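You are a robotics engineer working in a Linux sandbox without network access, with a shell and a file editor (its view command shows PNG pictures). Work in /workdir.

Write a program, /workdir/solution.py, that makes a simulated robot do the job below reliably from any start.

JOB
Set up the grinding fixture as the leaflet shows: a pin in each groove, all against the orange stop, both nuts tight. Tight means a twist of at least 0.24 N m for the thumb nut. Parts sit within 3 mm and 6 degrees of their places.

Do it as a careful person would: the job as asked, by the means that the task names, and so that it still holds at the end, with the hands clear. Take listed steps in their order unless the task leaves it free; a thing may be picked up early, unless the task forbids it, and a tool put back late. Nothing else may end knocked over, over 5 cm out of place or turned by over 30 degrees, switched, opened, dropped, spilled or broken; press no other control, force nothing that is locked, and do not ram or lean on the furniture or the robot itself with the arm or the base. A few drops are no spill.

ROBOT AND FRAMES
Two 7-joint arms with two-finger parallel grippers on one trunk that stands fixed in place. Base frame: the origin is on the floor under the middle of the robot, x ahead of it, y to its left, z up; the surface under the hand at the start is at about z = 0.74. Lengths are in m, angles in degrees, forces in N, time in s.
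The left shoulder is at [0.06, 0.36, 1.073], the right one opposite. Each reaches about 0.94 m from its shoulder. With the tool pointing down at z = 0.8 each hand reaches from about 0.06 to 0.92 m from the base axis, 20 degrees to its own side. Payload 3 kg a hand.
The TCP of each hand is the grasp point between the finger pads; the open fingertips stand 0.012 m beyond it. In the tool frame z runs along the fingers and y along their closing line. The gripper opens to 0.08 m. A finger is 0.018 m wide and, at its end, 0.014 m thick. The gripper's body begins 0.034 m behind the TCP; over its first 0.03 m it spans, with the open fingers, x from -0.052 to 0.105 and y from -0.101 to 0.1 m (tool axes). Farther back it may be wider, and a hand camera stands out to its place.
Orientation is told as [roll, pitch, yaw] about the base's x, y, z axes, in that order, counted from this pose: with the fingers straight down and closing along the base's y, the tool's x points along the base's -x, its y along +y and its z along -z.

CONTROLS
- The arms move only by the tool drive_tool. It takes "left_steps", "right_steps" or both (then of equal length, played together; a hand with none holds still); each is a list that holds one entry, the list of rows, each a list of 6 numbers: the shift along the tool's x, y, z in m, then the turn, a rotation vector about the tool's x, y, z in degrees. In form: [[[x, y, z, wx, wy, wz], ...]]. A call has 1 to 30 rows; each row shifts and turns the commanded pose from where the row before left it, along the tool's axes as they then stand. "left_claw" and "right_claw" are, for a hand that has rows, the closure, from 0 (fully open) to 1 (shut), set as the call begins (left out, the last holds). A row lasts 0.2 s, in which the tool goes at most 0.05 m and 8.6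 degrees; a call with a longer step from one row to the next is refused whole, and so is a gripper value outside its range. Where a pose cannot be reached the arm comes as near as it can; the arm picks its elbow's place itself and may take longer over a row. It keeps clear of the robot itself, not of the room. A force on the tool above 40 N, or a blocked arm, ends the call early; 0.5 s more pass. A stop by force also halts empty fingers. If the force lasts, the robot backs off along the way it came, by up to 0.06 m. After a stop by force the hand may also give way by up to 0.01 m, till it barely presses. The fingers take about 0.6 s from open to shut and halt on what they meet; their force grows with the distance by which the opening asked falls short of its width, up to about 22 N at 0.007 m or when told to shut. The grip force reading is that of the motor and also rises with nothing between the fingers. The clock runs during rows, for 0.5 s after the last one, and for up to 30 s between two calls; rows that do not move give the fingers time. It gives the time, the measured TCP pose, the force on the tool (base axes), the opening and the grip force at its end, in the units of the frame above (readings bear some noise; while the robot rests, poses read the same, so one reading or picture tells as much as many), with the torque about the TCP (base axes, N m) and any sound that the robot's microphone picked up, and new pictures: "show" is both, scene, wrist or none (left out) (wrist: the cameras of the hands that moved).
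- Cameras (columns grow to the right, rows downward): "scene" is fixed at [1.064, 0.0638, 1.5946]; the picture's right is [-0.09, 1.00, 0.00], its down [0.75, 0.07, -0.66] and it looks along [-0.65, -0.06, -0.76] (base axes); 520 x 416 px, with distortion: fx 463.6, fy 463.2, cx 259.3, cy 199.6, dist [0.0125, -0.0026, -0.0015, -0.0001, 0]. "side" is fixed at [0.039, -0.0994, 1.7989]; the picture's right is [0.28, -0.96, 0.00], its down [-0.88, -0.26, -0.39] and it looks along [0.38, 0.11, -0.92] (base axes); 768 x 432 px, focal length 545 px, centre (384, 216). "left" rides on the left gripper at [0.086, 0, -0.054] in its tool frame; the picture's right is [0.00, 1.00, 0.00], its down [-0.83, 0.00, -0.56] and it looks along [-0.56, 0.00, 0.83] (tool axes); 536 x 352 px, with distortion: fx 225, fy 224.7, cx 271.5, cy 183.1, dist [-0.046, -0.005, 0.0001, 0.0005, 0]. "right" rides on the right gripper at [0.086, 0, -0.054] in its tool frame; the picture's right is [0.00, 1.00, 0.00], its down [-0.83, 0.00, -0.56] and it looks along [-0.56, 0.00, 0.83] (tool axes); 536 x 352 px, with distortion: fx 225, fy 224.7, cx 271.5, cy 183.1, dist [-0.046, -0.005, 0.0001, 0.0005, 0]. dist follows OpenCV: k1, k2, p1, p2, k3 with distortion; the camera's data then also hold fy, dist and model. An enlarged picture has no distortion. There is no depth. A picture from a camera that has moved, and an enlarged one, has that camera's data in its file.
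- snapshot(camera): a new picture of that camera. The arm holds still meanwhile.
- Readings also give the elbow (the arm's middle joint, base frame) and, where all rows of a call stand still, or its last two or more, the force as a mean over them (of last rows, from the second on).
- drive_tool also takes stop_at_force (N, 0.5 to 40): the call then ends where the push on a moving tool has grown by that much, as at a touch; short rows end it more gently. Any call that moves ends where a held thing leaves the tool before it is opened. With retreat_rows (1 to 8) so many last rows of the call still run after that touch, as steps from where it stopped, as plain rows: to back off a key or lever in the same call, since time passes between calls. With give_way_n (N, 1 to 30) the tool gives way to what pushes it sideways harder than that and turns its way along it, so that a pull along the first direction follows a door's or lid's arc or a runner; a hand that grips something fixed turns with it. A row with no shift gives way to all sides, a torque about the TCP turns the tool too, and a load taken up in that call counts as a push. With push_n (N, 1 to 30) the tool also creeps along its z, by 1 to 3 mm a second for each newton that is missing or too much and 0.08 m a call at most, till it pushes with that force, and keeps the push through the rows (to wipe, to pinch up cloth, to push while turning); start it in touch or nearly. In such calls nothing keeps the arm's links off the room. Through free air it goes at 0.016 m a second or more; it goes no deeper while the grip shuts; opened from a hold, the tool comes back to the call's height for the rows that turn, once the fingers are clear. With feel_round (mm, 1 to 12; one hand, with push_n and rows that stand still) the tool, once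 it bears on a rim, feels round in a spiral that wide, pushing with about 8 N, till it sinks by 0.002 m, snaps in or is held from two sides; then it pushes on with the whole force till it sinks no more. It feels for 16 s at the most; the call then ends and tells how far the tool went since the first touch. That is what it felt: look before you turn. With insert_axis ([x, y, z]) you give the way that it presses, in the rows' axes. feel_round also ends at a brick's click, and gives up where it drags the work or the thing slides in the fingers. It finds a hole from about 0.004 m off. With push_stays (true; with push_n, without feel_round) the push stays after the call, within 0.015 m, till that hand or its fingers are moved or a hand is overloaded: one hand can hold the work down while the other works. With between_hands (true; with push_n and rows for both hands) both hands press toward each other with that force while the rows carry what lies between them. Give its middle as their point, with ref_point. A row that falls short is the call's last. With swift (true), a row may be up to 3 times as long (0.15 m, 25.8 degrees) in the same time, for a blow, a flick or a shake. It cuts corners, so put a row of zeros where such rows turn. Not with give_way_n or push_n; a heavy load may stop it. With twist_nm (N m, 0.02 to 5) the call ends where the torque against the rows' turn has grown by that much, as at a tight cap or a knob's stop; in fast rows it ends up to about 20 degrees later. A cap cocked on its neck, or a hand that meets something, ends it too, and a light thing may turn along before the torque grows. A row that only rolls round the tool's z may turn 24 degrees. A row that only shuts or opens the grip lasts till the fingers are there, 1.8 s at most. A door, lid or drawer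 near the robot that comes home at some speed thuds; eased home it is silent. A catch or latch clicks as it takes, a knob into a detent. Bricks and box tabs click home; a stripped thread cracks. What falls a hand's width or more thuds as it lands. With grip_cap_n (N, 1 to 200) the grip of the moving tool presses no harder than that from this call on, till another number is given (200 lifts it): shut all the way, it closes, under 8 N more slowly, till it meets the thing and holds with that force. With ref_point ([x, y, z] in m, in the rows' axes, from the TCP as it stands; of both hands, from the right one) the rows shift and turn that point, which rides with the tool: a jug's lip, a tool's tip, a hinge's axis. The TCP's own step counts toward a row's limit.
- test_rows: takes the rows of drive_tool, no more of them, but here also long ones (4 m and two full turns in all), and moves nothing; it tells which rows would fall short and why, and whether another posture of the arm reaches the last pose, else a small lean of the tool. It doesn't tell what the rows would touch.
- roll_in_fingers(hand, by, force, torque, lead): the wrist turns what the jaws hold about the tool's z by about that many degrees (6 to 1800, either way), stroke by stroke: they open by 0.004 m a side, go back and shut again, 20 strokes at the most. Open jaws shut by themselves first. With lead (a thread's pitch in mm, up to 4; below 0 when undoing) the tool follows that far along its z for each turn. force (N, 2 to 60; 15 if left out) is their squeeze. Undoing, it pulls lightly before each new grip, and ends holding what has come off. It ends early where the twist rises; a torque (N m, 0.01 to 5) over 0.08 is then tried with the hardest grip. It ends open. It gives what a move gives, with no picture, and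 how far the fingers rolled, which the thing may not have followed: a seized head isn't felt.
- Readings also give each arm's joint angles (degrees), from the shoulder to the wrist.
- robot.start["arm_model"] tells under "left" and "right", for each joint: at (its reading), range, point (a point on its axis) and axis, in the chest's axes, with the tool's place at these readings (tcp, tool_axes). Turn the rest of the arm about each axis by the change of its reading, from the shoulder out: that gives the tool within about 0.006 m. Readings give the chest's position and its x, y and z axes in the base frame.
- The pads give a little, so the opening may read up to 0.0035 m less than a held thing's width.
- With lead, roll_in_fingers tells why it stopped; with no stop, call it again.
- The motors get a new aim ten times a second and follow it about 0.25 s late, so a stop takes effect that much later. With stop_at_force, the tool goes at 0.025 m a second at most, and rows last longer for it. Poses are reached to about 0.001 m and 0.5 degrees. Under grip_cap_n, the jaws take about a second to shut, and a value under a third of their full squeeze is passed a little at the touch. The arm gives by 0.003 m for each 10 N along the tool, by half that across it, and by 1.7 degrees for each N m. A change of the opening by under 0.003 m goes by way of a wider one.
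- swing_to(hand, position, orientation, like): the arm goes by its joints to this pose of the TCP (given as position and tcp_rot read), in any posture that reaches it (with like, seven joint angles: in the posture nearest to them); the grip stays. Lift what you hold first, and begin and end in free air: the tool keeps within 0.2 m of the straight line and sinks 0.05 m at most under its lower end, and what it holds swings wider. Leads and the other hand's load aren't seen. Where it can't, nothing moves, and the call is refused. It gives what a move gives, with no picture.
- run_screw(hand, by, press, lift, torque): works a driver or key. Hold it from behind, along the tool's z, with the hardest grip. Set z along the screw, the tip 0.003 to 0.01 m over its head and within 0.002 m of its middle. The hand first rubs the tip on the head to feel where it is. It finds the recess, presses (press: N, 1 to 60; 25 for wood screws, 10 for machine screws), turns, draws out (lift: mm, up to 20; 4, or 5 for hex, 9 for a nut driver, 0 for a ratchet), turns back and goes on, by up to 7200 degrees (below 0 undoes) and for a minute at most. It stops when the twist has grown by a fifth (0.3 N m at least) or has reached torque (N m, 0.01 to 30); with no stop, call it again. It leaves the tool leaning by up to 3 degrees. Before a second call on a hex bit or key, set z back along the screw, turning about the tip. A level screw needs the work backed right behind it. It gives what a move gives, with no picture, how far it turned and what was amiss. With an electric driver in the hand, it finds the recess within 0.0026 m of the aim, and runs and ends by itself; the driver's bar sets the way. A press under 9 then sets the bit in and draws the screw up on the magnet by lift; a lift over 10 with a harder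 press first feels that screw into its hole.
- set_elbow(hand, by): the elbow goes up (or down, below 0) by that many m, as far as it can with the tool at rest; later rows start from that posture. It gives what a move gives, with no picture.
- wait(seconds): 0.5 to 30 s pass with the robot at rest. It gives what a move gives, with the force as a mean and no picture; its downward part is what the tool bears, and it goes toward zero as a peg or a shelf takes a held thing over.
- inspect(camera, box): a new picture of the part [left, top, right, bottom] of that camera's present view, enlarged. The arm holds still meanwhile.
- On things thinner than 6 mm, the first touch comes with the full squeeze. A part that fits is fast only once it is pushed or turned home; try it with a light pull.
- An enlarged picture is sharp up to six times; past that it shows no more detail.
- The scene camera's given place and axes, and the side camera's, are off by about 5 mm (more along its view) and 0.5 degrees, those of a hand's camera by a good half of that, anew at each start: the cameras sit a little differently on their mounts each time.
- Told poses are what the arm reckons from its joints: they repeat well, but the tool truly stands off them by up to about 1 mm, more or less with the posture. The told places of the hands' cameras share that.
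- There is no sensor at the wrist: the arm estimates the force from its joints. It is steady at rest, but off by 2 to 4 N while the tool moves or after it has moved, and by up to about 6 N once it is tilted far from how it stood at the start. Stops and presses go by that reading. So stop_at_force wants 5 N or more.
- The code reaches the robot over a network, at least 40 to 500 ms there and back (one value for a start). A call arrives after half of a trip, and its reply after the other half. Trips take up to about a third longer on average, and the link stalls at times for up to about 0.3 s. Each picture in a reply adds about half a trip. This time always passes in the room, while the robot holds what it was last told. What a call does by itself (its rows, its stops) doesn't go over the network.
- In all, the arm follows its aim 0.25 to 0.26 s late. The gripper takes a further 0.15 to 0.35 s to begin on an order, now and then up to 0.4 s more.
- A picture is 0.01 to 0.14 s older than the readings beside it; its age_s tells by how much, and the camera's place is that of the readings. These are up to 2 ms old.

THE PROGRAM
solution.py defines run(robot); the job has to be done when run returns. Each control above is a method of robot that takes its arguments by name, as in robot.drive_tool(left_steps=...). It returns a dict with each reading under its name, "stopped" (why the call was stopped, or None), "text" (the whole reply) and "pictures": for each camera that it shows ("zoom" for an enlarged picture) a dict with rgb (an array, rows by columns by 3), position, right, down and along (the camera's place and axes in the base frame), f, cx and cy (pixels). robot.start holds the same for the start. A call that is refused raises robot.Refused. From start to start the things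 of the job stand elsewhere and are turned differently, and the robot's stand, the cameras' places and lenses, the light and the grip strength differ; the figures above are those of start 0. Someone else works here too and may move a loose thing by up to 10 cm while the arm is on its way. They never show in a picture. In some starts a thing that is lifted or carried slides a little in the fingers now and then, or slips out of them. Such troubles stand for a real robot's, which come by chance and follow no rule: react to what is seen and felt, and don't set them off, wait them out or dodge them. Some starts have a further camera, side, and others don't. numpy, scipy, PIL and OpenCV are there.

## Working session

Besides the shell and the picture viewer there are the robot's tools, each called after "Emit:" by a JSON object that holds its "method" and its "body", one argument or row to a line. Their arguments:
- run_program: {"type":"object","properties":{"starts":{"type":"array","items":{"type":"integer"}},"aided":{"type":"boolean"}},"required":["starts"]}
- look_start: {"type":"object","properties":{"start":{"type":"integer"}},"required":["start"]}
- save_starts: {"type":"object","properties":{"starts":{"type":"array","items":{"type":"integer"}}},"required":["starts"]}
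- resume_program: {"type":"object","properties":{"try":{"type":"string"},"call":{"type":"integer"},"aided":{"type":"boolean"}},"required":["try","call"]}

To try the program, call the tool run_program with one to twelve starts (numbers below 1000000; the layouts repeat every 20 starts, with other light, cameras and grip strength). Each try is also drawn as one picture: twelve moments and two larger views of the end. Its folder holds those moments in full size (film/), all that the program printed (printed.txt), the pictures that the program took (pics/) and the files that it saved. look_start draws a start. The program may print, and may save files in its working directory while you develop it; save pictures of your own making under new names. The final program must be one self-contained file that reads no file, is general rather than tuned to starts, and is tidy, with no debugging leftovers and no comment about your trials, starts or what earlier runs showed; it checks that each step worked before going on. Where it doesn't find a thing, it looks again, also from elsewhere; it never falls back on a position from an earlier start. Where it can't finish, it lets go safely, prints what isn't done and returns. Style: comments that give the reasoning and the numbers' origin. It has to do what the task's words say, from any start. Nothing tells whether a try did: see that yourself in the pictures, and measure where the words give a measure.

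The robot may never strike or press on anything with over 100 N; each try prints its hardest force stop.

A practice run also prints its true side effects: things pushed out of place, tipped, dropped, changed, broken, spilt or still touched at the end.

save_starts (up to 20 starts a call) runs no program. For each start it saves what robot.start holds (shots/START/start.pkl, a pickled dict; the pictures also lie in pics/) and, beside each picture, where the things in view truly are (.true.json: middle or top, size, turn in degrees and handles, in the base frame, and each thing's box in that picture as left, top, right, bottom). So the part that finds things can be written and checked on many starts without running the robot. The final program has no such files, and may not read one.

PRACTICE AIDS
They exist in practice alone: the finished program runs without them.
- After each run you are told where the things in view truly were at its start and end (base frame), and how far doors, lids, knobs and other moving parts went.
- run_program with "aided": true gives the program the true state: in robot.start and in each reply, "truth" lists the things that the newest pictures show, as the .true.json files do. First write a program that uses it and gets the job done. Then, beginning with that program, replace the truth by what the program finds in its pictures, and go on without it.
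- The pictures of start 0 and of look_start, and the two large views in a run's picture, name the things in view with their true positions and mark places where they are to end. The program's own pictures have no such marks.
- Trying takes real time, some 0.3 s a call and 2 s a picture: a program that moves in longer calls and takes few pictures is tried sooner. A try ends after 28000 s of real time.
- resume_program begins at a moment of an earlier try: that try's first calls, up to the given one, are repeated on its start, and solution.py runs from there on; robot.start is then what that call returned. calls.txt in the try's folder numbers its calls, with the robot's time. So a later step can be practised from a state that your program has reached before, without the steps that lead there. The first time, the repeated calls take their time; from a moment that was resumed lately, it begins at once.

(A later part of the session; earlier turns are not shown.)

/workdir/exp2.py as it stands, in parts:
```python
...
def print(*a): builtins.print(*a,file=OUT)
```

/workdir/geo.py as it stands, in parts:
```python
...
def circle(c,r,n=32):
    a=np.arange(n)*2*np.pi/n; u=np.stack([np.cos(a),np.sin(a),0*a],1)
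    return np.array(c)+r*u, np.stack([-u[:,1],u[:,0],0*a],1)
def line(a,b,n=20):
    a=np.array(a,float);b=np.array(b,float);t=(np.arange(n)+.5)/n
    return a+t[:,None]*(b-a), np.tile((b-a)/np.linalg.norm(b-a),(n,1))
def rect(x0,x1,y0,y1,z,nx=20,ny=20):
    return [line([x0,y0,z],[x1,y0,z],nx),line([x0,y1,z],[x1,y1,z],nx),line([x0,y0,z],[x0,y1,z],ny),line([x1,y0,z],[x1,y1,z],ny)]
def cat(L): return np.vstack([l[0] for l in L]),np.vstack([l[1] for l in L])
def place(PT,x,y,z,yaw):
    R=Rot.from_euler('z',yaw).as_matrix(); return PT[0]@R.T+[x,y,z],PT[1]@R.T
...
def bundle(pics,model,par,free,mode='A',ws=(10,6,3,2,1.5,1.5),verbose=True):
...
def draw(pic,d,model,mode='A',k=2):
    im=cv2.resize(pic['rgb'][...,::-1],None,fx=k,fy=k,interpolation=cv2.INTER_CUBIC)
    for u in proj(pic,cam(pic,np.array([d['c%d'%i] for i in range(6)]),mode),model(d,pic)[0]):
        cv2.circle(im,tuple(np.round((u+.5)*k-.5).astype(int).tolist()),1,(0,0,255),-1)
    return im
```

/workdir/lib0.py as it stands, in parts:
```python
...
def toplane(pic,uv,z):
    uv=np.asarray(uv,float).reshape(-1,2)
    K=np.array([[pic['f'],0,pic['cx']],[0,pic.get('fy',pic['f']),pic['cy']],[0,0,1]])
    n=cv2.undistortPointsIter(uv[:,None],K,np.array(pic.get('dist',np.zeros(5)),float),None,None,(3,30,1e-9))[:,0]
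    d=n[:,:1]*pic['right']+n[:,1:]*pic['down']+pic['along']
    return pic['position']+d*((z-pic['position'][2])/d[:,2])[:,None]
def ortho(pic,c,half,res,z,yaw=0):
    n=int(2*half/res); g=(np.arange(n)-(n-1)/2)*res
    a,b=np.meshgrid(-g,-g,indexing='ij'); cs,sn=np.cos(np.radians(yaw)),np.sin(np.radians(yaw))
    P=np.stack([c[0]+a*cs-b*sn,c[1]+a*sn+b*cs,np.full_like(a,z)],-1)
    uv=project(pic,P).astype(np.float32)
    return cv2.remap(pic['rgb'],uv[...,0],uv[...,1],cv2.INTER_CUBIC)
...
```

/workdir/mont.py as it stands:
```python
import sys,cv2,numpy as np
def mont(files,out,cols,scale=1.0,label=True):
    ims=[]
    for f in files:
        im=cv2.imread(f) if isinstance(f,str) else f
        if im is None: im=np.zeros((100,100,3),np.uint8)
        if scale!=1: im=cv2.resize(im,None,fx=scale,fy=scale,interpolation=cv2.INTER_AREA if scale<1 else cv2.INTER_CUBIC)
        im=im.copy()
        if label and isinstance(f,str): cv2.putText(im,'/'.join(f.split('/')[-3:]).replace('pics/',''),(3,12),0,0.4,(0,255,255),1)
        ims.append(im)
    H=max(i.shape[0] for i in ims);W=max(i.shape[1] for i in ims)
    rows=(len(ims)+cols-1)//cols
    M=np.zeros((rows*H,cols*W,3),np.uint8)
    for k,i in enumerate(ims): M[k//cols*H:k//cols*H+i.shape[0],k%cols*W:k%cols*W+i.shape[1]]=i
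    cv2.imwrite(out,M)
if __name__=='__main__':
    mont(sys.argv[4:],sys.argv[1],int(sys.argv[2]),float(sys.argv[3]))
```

View /workdir/view/a.png

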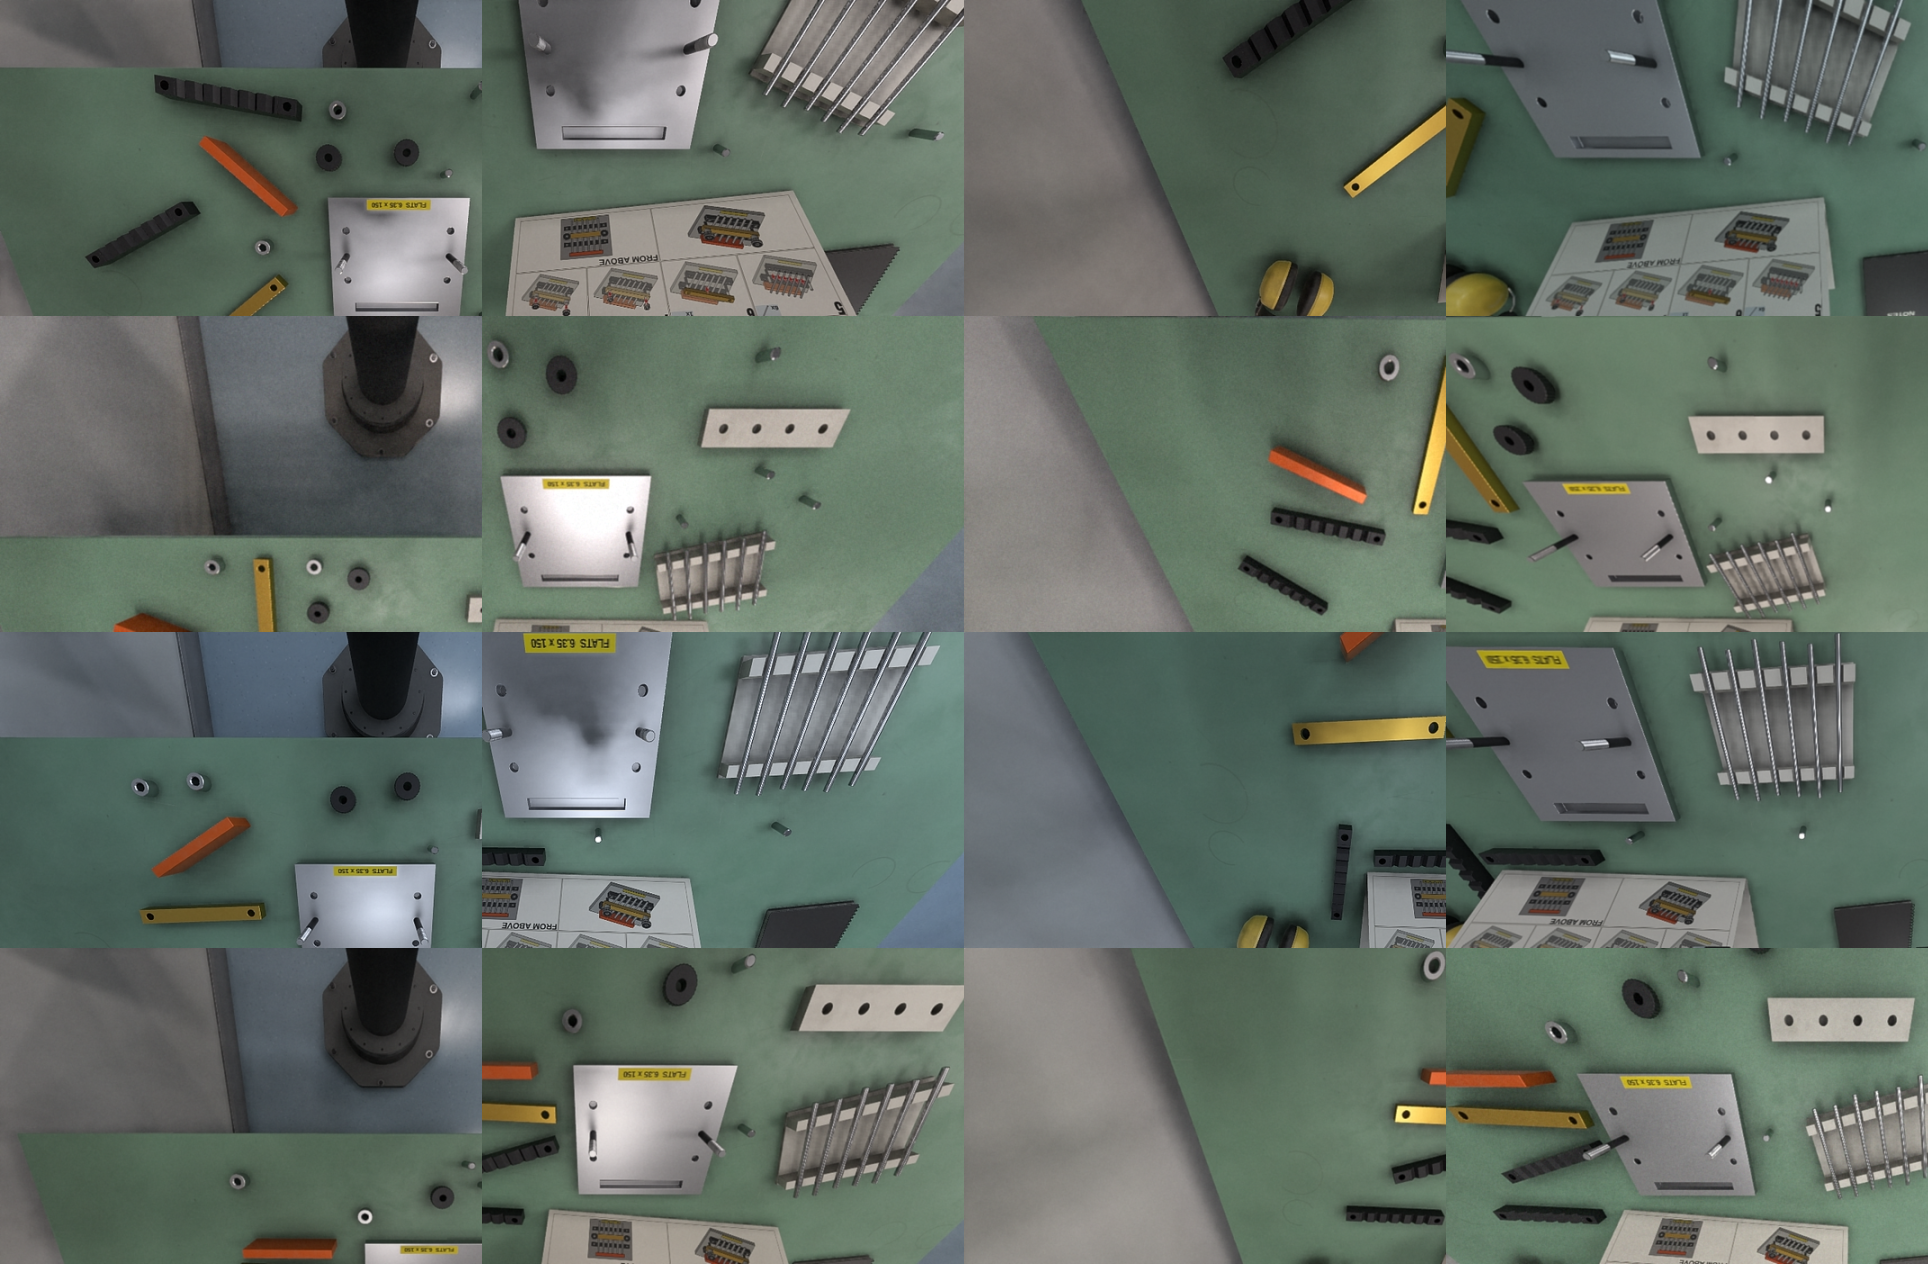

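```bash
cd /workdir; cat > g3.py <<'E'
from geo import *
from mont import mont
import lib0
L2=pickle.load(open('runs/006_start1/log.pkl','rb'))
d=pickle.load(open('d1.pkl','rb')); C=['c%d'%i for i in range(6)]; base={k:d[k] for k in C}; base['c2']=-0.003
out=[]
def bar(d,p):
    E=rect(-d['l'],d['l'],-d['w'],d['w'],0,40,6)[2:]+[circle([a*d['h'],0,0],d['r']) for a in(-1,1)]
    for k in range(6):
        c=(k-2.5)*d['pitch']; E+=[line([c+a*d['g'],-d['w'],0],[c+a*d['g'],d['w'],0],6) for a in(-1,1)]+[line([c,-d['w'],-d['gd']],[c,d['w'],-d['gd']],6)]
        for b in(-1,1): E+=[line([c+d['g'],b*d['w'],0],[c+d['pitch']-d['g'],b*d['w'],0],4)]+[line([c+a*d['g'],b*d['w'],0],[c,b*d['w'],-d['gd']],5) for a in(-1,1)]
    return place(cat(E),d['x'],d['y'],d['z'],d['yaw'])
ps=[p for p in L2 if p['tag']=='veez']
for pitch in(.021,.022):
    par=dict(base,x=.6368,y=-.2146,z=.762,yaw=-1.3928,l=.088,w=.01,h=.076,r=.0055,g=.006,gd=.005,pitch=pitch)
    e=bundle(ps,bar,par,['x','y','z','yaw'],ws=(12,8,5),verbose=False)
    e=bundle(ps,bar,e,['x','y','z','yaw','l','h','r','g','gd','pitch'],ws=(8,5,3,2))
    out+=[draw(ps[0],e,bar,k=1)]
ps=[p for p in L2 if p['tag']=='pins']
for p in ps[:3]:
    o=lib0.ortho(p,(0.6165,0.263),0.11,0.0004,0.770,-1)[...,::-1].copy()
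    for k in range(-10,11):
        cv2.line(o,(275+k*25,0),(275+k*25,8+8*(k%5==0)),(0,0,255));cv2.line(o,(0,275+k*25),(8+8*(k%5==0),275+k*25),(0,0,255))
    out.append(o)
mont(out[2:]+out[:2],'view/a.png',3)
# leaflet: triangulate corners in start 2 (side and scene)
s=pickle.load(open('shots/2/start.pkl','rb'))['pictures']
def ray(p,uv):
    a=lib0.toplane(p,[uv],0.74)[0]; return p['position'],(a-p['position'])/np.linalg.norm(a-p['position'])
for n,a,b in(('bl',(245,205),(152,277)),('br',(402,143),(244,160)),('tr',(378,34),(187,60)),('tl',(193,102),(53,164))):
    A=0;B=0
    for o,u in(ray(s['side'],a),ray(s['scene'],b)):
        M=np.eye(3)-np.outer(u,u);A=A+M;B=B+M@o
    print(n,np.linalg.solve(A,B).round(3))
E
python3 g3.py
```

```text
A n 447 med 0.267 {'x': 636.74, 'y': -215.58, 'z': 762.07, 'yaw': -1393.79, 'l': 88.28, 'h': 76.52, 'r': 5.43, 'g': 5.52, 'gd': 5.37, 'pitch': 22.21}
A n 447 med 0.272 {'x': 636.73, 'y': -215.58, 'z': 762.05, 'yaw': -1393.78, 'l': 88.29, 'h': 76.53, 'r': 5.43, 'g': 5.52, 'gd': 5.38, 'pitch': 22.21}
bl [0.871 0.321 0.774]
br [ 0.85  -0.089  0.766]
tr [ 0.998 -0.103  1.014]
tl [1.024 0.313 1.02 ]
```

View /workdir/view/a.png

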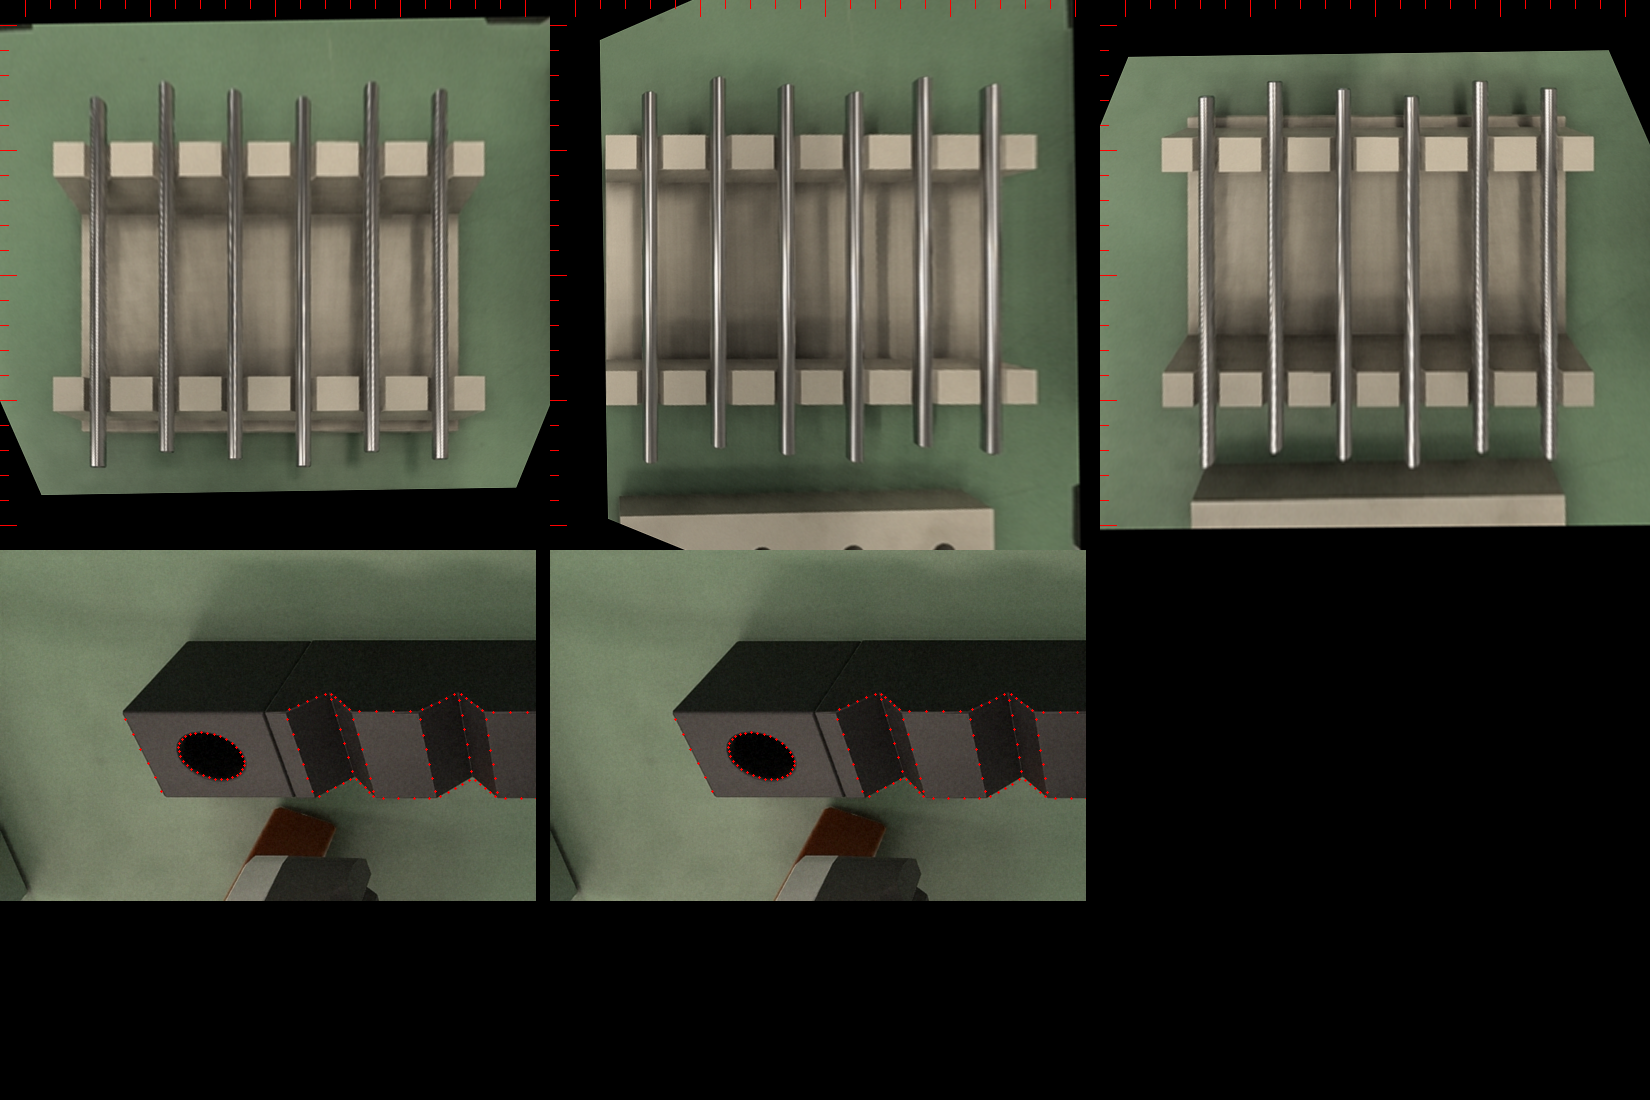

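```bash
cd /workdir; ls; cat lib0.py; cat exp2.py; cat mont.py
```

```text
d1.pkl
data
exp1.py
exp2.py
g1.py
g2.py
g3.py
geo.py
lib0.py
mont.py
pics
runs
shots
solution.py
start0
view
import numpy as np, cv2, pickle, time
from scipy.spatial.transform import Rotation as Rot
R0=np.diag([-1.,1,-1])
def rot_of(rpy): return Rot.from_euler('xyz',rpy,degrees=True).as_matrix()@R0
def tool(yaw,pitch=0): return Rot.from_euler('yz',[pitch,yaw],degrees=True).as_matrix()@R0
def project(pic,P,raw=False):
    d=np.asarray(P,float)-pic['position']
    z=d@pic['along']; x=d@pic['right']/z; y=d@pic['down']/z
    if 'dist' in pic:
        k1,k2,p1,p2,k3=pic['dist']; r2=x*x+y*y; g=1+k1*r2+k2*r2*r2
        x,y=x*g+2*p1*x*y+p2*(r2+2*x*x),y*g+p1*(r2+2*y*y)+2*p2*x*y
    return np.stack([pic['f']*x+pic['cx'],pic.get('fy',pic['f'])*y+pic['cy']],-1)
def toplane(pic,uv,z):
    uv=np.asarray(uv,float).reshape(-1,2)
    K=np.array([[pic['f'],0,pic['cx']],[0,pic.get('fy',pic['f']),pic['cy']],[0,0,1]])
    n=cv2.undistortPointsIter(uv[:,None],K,np.array(pic.get('dist',np.zeros(5)),float),None,None,(3,30,1e-9))[:,0]
    d=n[:,:1]*pic['right']+n[:,1:]*pic['down']+pic['along']
    return pic['position']+d*((z-pic['position'][2])/d[:,2])[:,None]
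def ortho(pic,c,half,res,z,yaw=0):
    n=int(2*half/res); g=(np.arange(n)-(n-1)/2)*res
    a,b=np.meshgrid(-g,-g,indexing='ij'); cs,sn=np.cos(np.radians(yaw)),np.sin(np.radians(yaw))
    P=np.stack([c[0]+a*cs-b*sn,c[1]+a*sn+b*cs,np.full_like(a,z)],-1)
    uv=project(pic,P).astype(np.float32)
    return cv2.remap(pic['rgb'],uv[...,0],uv[...,1],cv2.INTER_CUBIC)
class Arm:
    def __init__(s,robot,side):
        s.robot=robot; s.side=side; s.r=robot.start; s.log=[]; s.base=robot.start['pictures'].get(side)
    @property
    def p(s): return np.array(s.r[s.side+'_position'])
    @property
    def R(s): return rot_of(s.r[s.side+'_tcp_rot'])
    def rows(s,p,R,step=0.045,turn=8,p0=None,R_0=None):
        p0=s.p if p0 is None else p0; R_0=s.R if R_0 is None else R_0
        w=Rot.from_matrix(R_0.T@R).as_rotvec()
        n=max(1,int(np.ceil(max(np.linalg.norm(p-p0)/step,np.degrees(np.linalg.norm(w))/turn))))
        out=[]
        for i in range(n):
            Ri=R_0@Rot.from_rotvec(w*i/n).as_matrix()
            out.append([*map(float,Ri.T@(p-p0)/n),*map(float,np.degrees(w)/n)])
        return out
    def drive(s,rows,claw=None,**k):
        if claw is not None: k[s.side+'_claw']=claw
        s.r=s.robot.drive_tool(**{s.side+'_steps':[rows]},**k); return s.r
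    def go(s,p,R,step=0.045,claw=None,**k):
        p=np.array(p,float); rows=s.rows(p,R,step)
        for i in range(0,len(rows),30): s.drive(rows[i:i+30],claw,**k)
        print(s.side,'go',p.round(4),'err mm',((s.p-p)*1e3).round(1),'deg',Rot.from_matrix(s.R@R.T).as_rotvec(degrees=True).round(2),'F',s.r[s.side+'_contact_force'],'w',s.r[s.side+'_grip_width'],s.r['stopped'],'t',s.r['time_s'])
    def snap(s,tag=''):
        r=s.robot.snapshot(camera=s.side); pic=r['pictures'][s.side]; s.base=pic
        pic.update(tag=tag,p=s.p,R=s.R,q=s.r[s.side+'_joint angles'],side=s.side); s.log.append(pic); return pic
    def zoom(s,pts,tag='',margin=4):
        cam=dict(s.robot.start['pictures'][s.side]) if s.base is None else dict(s.base)
        a=np.radians(34.2); R=s.R
        cam.update(position=s.p+R@[0.087,0,-0.054],right=R[:,1],down=R@[-np.cos(a),0,-np.sin(a)],along=R@[-np.sin(a),0,np.cos(a)])
        uv=project(cam,pts); lo=uv.min(0)-margin; hi=uv.max(0)+margin
        box=[int(max(0,lo[0])),int(max(0,lo[1])),int(min(536,hi[0])),int(min(352,hi[1]))]
        return s.box(box,tag)
    def box(s,box,tag=''):
        r=s.robot.inspect(camera=s.side,box=box); pic=r['pictures']['zoom']
        pic.update(tag=tag,p=s.p,R=s.R,q=s.r[s.side+'_joint angles'],side=s.side,box=box); s.log.append(pic); return pic
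def cube(c,h,hz=None):
    hz=h if hz is None else hz
    return np.array([[c[0]+a*h,c[1]+b*h,c[2]+d*hz] for a in(-1,1) for b in(-1,1) for d in(-1,1)])
def cam_go(a,cam,yaw,pitch):
    R=tool(yaw,pitch); a.go(np.array(cam)-R@[0.086,0,-0.054],R); a.drive([[0]*6]*2)
def run(robot):
    t0=time.time()
    Rr=Arm(robot,'right'); L=Arm(robot,'left')
    truth={}
    def note(r):
        for t in r.get('truth',[]): truth[(t['name'],tuple(t['centre']))]=t
    note(robot.start)
    Rr.go([0.4,-0.45,1.05],tool(0))
    for a,ys in((L,[0.3]),(Rr,[0.0,-0.3])):
        for y in ys:
            for x,pitch in((0.44,20),(0.56,0)):
                cam_go(a,[x,y,1.10],0,pitch)
                a.box([0,0,357,235],'survey'); a.box([179,0,536,235],'survey')
        if a is L: L.go([0.35,0.5,1.05],tool(0))
    # rough plate from the yellow label
    best=(0,None)
    for p in Rr.log[:4]:
        o=ortho(p,(0.6,0),0.25,0.002,0.756).astype(float)
        m=((o[...,0]>1.6*o[...,2])&(o[...,1]>1.5*o[...,2])&(o[...,1]>0.75*o[...,0])&(o[...,0]>60)).astype(np.float32)
        grey=(abs(np.log((o[...,1]+5)/(0.5*(o[...,0]+o[...,2])+5)))<0.09)&(o[...,1]>50)
        k=np.zeros((101,101),np.float32); k[-10:-3,28:73]=1/315
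        g=np.ones((101,101),np.float32)/101**2
        s=cv2.filter2D(m,-1,k)*cv2.filter2D(grey.astype(np.float32),-1,g)
        i,j=np.unravel_index(s.argmax(),s.shape)
        if s.max()>best[0]: best=(s.max(),np.array([0.6+(124.5-i)*0.002-0.087+0.075,(124.5-j)*0.002,0.756]))
    C=best[1]; print('plate',best)
    for a,sg in((Rr,1),(L,-1)):
        for dx,dy,z,yaw,pitch in((-0.04,0.0,0.90,0,0),(-0.10,-0.08,0.93,0,-20),(0.0,-0.03,0.92,90,0),(-0.07,0.04,0.92,90,25),(-0.02,-0.04,0.93,170,0)):
            a.go([C[0]+dx,C[1]+sg*dy,z],tool(sg*yaw,pitch)); a.drive([[0]*6]*2)
            a.zoom(cube(C+[0.008,0,0],0.1,0.0),'cal')
        a.go([0.45,-sg*0.3,1.0],tool(sg*90)); a.go([0.35,-sg*0.5,1.05],tool(0))
    pickle.dump(dict(log=Rr.log+L.log,truth=list(truth.values()),C=C),open('log.pkl','wb'))
    open('printed2.txt','w').write(OUT.getvalue()+str(time.time()-t0))
import io,builtins
OUT=io.StringIO()
def print(*a): builtins.print(*a,file=OUT)
import sys,cv2,numpy as np
def mont(files,out,cols,scale=1.0,label=True):
    ims=[]
    for f in files:
        im=cv2.imread(f) if isinstance(f,str) else f
        if im is None: im=np.zeros((100,100,3),np.uint8)
        if scale!=1: im=cv2.resize(im,None,fx=scale,fy=scale,interpolation=cv2.INTER_AREA if scale<1 else cv2.INTER_CUBIC)
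        im=im.copy()
        if label and isinstance(f,str): cv2.putText(im,'/'.join(f.split('/')[-3:]).replace('pics/',''),(3,12),0,0.4,(0,255,255),1)
        ims.append(im)
    H=max(i.shape[0] for i in ims);W=max(i.shape[1] for i in ims)
    rows=(len(ims)+cols-1)//cols
    M=np.zeros((rows*H,cols*W,3),np.uint8)
    for k,i in enumerate(ims): M[k//cols*H:k//cols*H+i.shape[0],k%cols*W:k%cols*W+i.shape[1]]=i
    cv2.imwrite(out,M)
if __name__=='__main__':
    mont(sys.argv[4:],sys.argv[1],int(sys.argv[2]),float(sys.argv[3]))
```

View /workdir/start0/pics/000_scene.png

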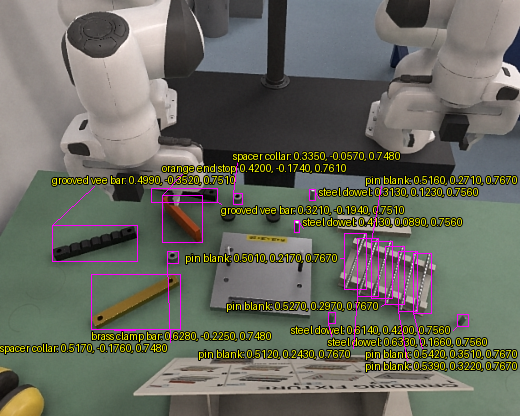

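```bash
cd /workdir; cat geo.py; python3 - <<'E'
import pickle,numpy as np
d=pickle.load(open('data/s0.pkl','rb'))
for p in d['log'][:2]+d['log'][8:11]:
    print({k:(v if k!='rgb' else v.shape) for k,v in p.items() if k not in('R','q')})
    print(p['R'].T@np.array([p['right'],p['down'],p['along']]).T)
E
nproc; python3 -c "import cv2,scipy,numpy;print(cv2.__version__,scipy.__version__,numpy.__version__)"
```

```text
# offline: bundle adjustment for part dimensions
import numpy as np, cv2, pickle
from scipy.optimize import least_squares
from scipy.spatial.transform import Rotation as Rot
from scipy.ndimage import map_coordinates
A=np.radians(34.17)
RC=np.array([[0,1,0],[-np.cos(A),0,-np.sin(A)],[-np.sin(A),0,np.cos(A)]]).T
def cam(pic,x,mode='A'):
    if mode=='A':
        return pic['p']+pic['R']@(np.array([0.0864,0,-0.0538])+x[:3]), pic['R']@RC@Rot.from_rotvec(x[3:6]).as_matrix()
    Rc=np.stack([pic['right'],pic['down'],pic['along']],1)
    return pic['position']+Rc@RC.T@x[:3], Rc@Rot.from_rotvec(x[3:6]).as_matrix()
def proj(pic,c,P):
    d=(P-c[0])@c[1]; return d[:,:2]/d[:,2:]*pic['f']+[pic['cx'],pic['cy']]
def circle(c,r,n=32):
    a=np.arange(n)*2*np.pi/n; u=np.stack([np.cos(a),np.sin(a),0*a],1)
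    return np.array(c)+r*u, np.stack([-u[:,1],u[:,0],0*a],1)
def line(a,b,n=20):
    a=np.array(a,float);b=np.array(b,float);t=(np.arange(n)+.5)/n
    return a+t[:,None]*(b-a), np.tile((b-a)/np.linalg.norm(b-a),(n,1))
def rect(x0,x1,y0,y1,z,nx=20,ny=20):
    return [line([x0,y0,z],[x1,y0,z],nx),line([x0,y1,z],[x1,y1,z],nx),line([x0,y0,z],[x0,y1,z],ny),line([x1,y0,z],[x1,y1,z],ny)]
def cat(L): return np.vstack([l[0] for l in L]),np.vstack([l[1] for l in L])
def place(PT,x,y,z,yaw):
    R=Rot.from_euler('z',yaw).as_matrix(); return PT[0]@R.T+[x,y,z],PT[1]@R.T
def prep(pic):
    if 'L' not in pic: pic['L']=cv2.GaussianBlur(np.sqrt(pic['rgb'].astype(np.float32)+4),(0,0),0.7)
    return pic['L']
def search(pic,c,P,T,w):
    L=prep(pic); u=proj(pic,c,P); t=proj(pic,c,P+1e-4*T)-u; t/=np.linalg.norm(t,axis=1)[:,None]; n=np.stack([-t[:,1],t[:,0]],1)
    s=np.arange(-w-1,w+1.01,0.25); prof=0
    for k in(-1.5,0,1.5):
        q=(u[:,None]+s[None,:,None]*n[:,None]+k*t[:,None]).astype(np.float32)
        prof=prof+cv2.remap(L,q[...,0],q[...,1],cv2.INTER_CUBIC,borderMode=cv2.BORDER_REPLICATE)/3
    g=np.linalg.norm(prof[:,8:]-prof[:,:-8],axis=2); s=s[4:-4]
    k=np.argmax(g*np.exp(-0.5*(s/w)**2),1); 
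    ok=(g[np.arange(len(k)),k]>0.4)&(k>0)&(k<len(s)-1)&(u>3).all(1)&(u<np.array(L.shape[1::-1])-4).all(1)
    return u+s[k][:,None]*n,n,ok
def bundle(pics,model,par,free,mode='A',ws=(10,6,3,2,1.5,1.5),verbose=True):
    par=dict(par)
    def unpack(v): d=dict(par); d.update(zip(free,v)); return d
    def X(d): return np.array([d['c%d'%i] for i in range(6)])
    v=np.array([par[k] for k in free])
    for w in ws:
        d=unpack(v); M=[search(p,cam(p,X(d),mode),*model(d,p),w) for p in pics]
        def res(v):
            d=unpack(v); return np.concatenate([((proj(p,cam(p,X(d),mode),model(d,p)[0])-m[0])*m[1]).sum(1)[m[2]] for p,m in zip(pics,M)])
        r=least_squares(res,v,loss='cauchy',f_scale=w/4,x_scale=1e-3); v=r.x
    rr=res(v)
    if verbose: print(mode,'n',len(rr),'med',np.median(abs(rr)).round(3),{k:round(x*1e3,2) for k,x in zip(free,v.tolist())})
    return unpack(v)
def draw(pic,d,model,mode='A',k=2):
    im=cv2.resize(pic['rgb'][...,::-1],None,fx=k,fy=k,interpolation=cv2.INTER_CUBIC)
    for u in proj(pic,cam(pic,np.array([d['c%d'%i] for i in range(6)]),mode),model(d,pic)[0]):
        cv2.circle(im,tuple(np.round((u+.5)*k-.5).astype(int).tolist()),1,(0,0,255),-1)
    return im
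{'position': array([0.4391, 0.0011, 1.0991]), 'right': array([ 0.0036,  1.    , -0.0014]), 'down': array([ 0.9701, -0.0031,  0.2429]), 'along': array([ 0.2429, -0.0022, -0.9701]), 'f': 265.5, 'cx': 424.5, 'cy': 282.3, 'age_s': 0.037, 'rgb': (351, 536, 3), 'tag': 'survey', 'p': array([5.0240e-01, 2.0000e-04, 1.0191e+00]), 'side': 'right', 'box': [0, 0, 357, 235]}
[[-2.22400872e-03 -8.26562840e-01 -5.62936994e-01]
 [ 1.00000441e+00 -2.38935668e-03 -3.33438647e-04]
 [-1.07186035e-03 -5.62931783e-01  8.26559792e-01]]
{'position': array([0.4391, 0.0011, 1.0991]), 'right': array([ 0.0036,  1.    , -0.0013]), 'down': array([ 0.9701, -0.0031,  0.2429]), 'along': array([ 0.2428, -0.0021, -0.9701]), 'f': 278.0, 'cx': 126.2, 'cy': 280.0, 'age_s': 0.024, 'rgb': (351, 536, 3), 'tag': 'survey', 'p': array([5.0240e-01, 2.0000e-04, 1.0191e+00]), 'side': 'right', 'box': [179, 0, 536, 235]}
[[-2.18947890e-03 -8.26562840e-01 -5.62842981e-01]
 [ 1.00000425e+00 -2.38935668e-03 -2.33553113e-04]
 [-1.16570951e-03 -5.62931783e-01  8.26594207e-01]]
{'position': array([0.4024, 0.0234, 0.9536]), 'right': array([0.0052, 1.    , 0.0012]), 'down': array([ 0.8267, -0.005 ,  0.5627]), 'along': array([ 0.5627, -0.002 , -0.8267]), 'f': 455.0, 'cx': 269.2, 'cy': 214.6, 'age_s': 0.026, 'rgb': (351, 536, 3), 'tag': 'cal', 'p': array([0.4891, 0.0228, 0.8999]), 'side': 'right', 'box': [147, 80, 395, 249]}
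[[-1.70931690e-03 -8.26712417e-01 -5.62703553e-01]
 [ 1.00001206e+00 -2.11424801e-03 -3.57982640e-05]
 [-1.20000000e-03 -5.62700000e-01  8.26700000e-01]]
{'position': array([ 0.3293, -0.0566,  0.9513]), 'right': array([0.0034, 1.    , 0.0022]), 'down': array([ 0.5855, -0.0038,  0.8106]), 'along': array([ 0.8106, -0.0015, -0.5856]), 'f': 518.1, 'cx': 61.8, 'cy': 288.4, 'age_s': 0.051, 'rgb': (351, 536, 3), 'tag': 'cal', 'p': array([ 0.4296, -0.0574,  0.93  ]), 'side': 'right', 'box': [245, 74, 466, 200]}
[[-6.63577084e-04 -8.26459480e-01 -5.62871571e-01]
 [ 1.00000792e+00 -7.73748893e-04 -1.13062397e-04]
 [-3.54155174e-04 -5.62904236e-01  8.26545553e-01]]
{'position': array([ 0.5283, -0.092 ,  0.9741]), 'right': array([-1.    , -0.0043, -0.0039]), 'down': array([-0.0058,  0.8276,  0.5612]), 'along': array([ 0.0009,  0.5612, -0.8277]), 'f': 434.1, 'cx': 285.8, 'cy': 260.5, 'age_s': 0.048, 'rgb': (351, 536, 3), 'tag': 'cal', 'p': array([ 0.5289, -0.0064,  0.9201]), 'side': 'right', 'box': [144, 53, 382, 229]}
[[-9.42828130e-04 -8.26638285e-01 -5.62631348e-01]
 [ 1.00001632e+00 -4.97364828e-04 -9.52598346e-04]
 [ 4.07654486e-04 -5.62645304e-01  8.26727645e-01]]
2
4.12.0 1.16.1 2.3.5
```

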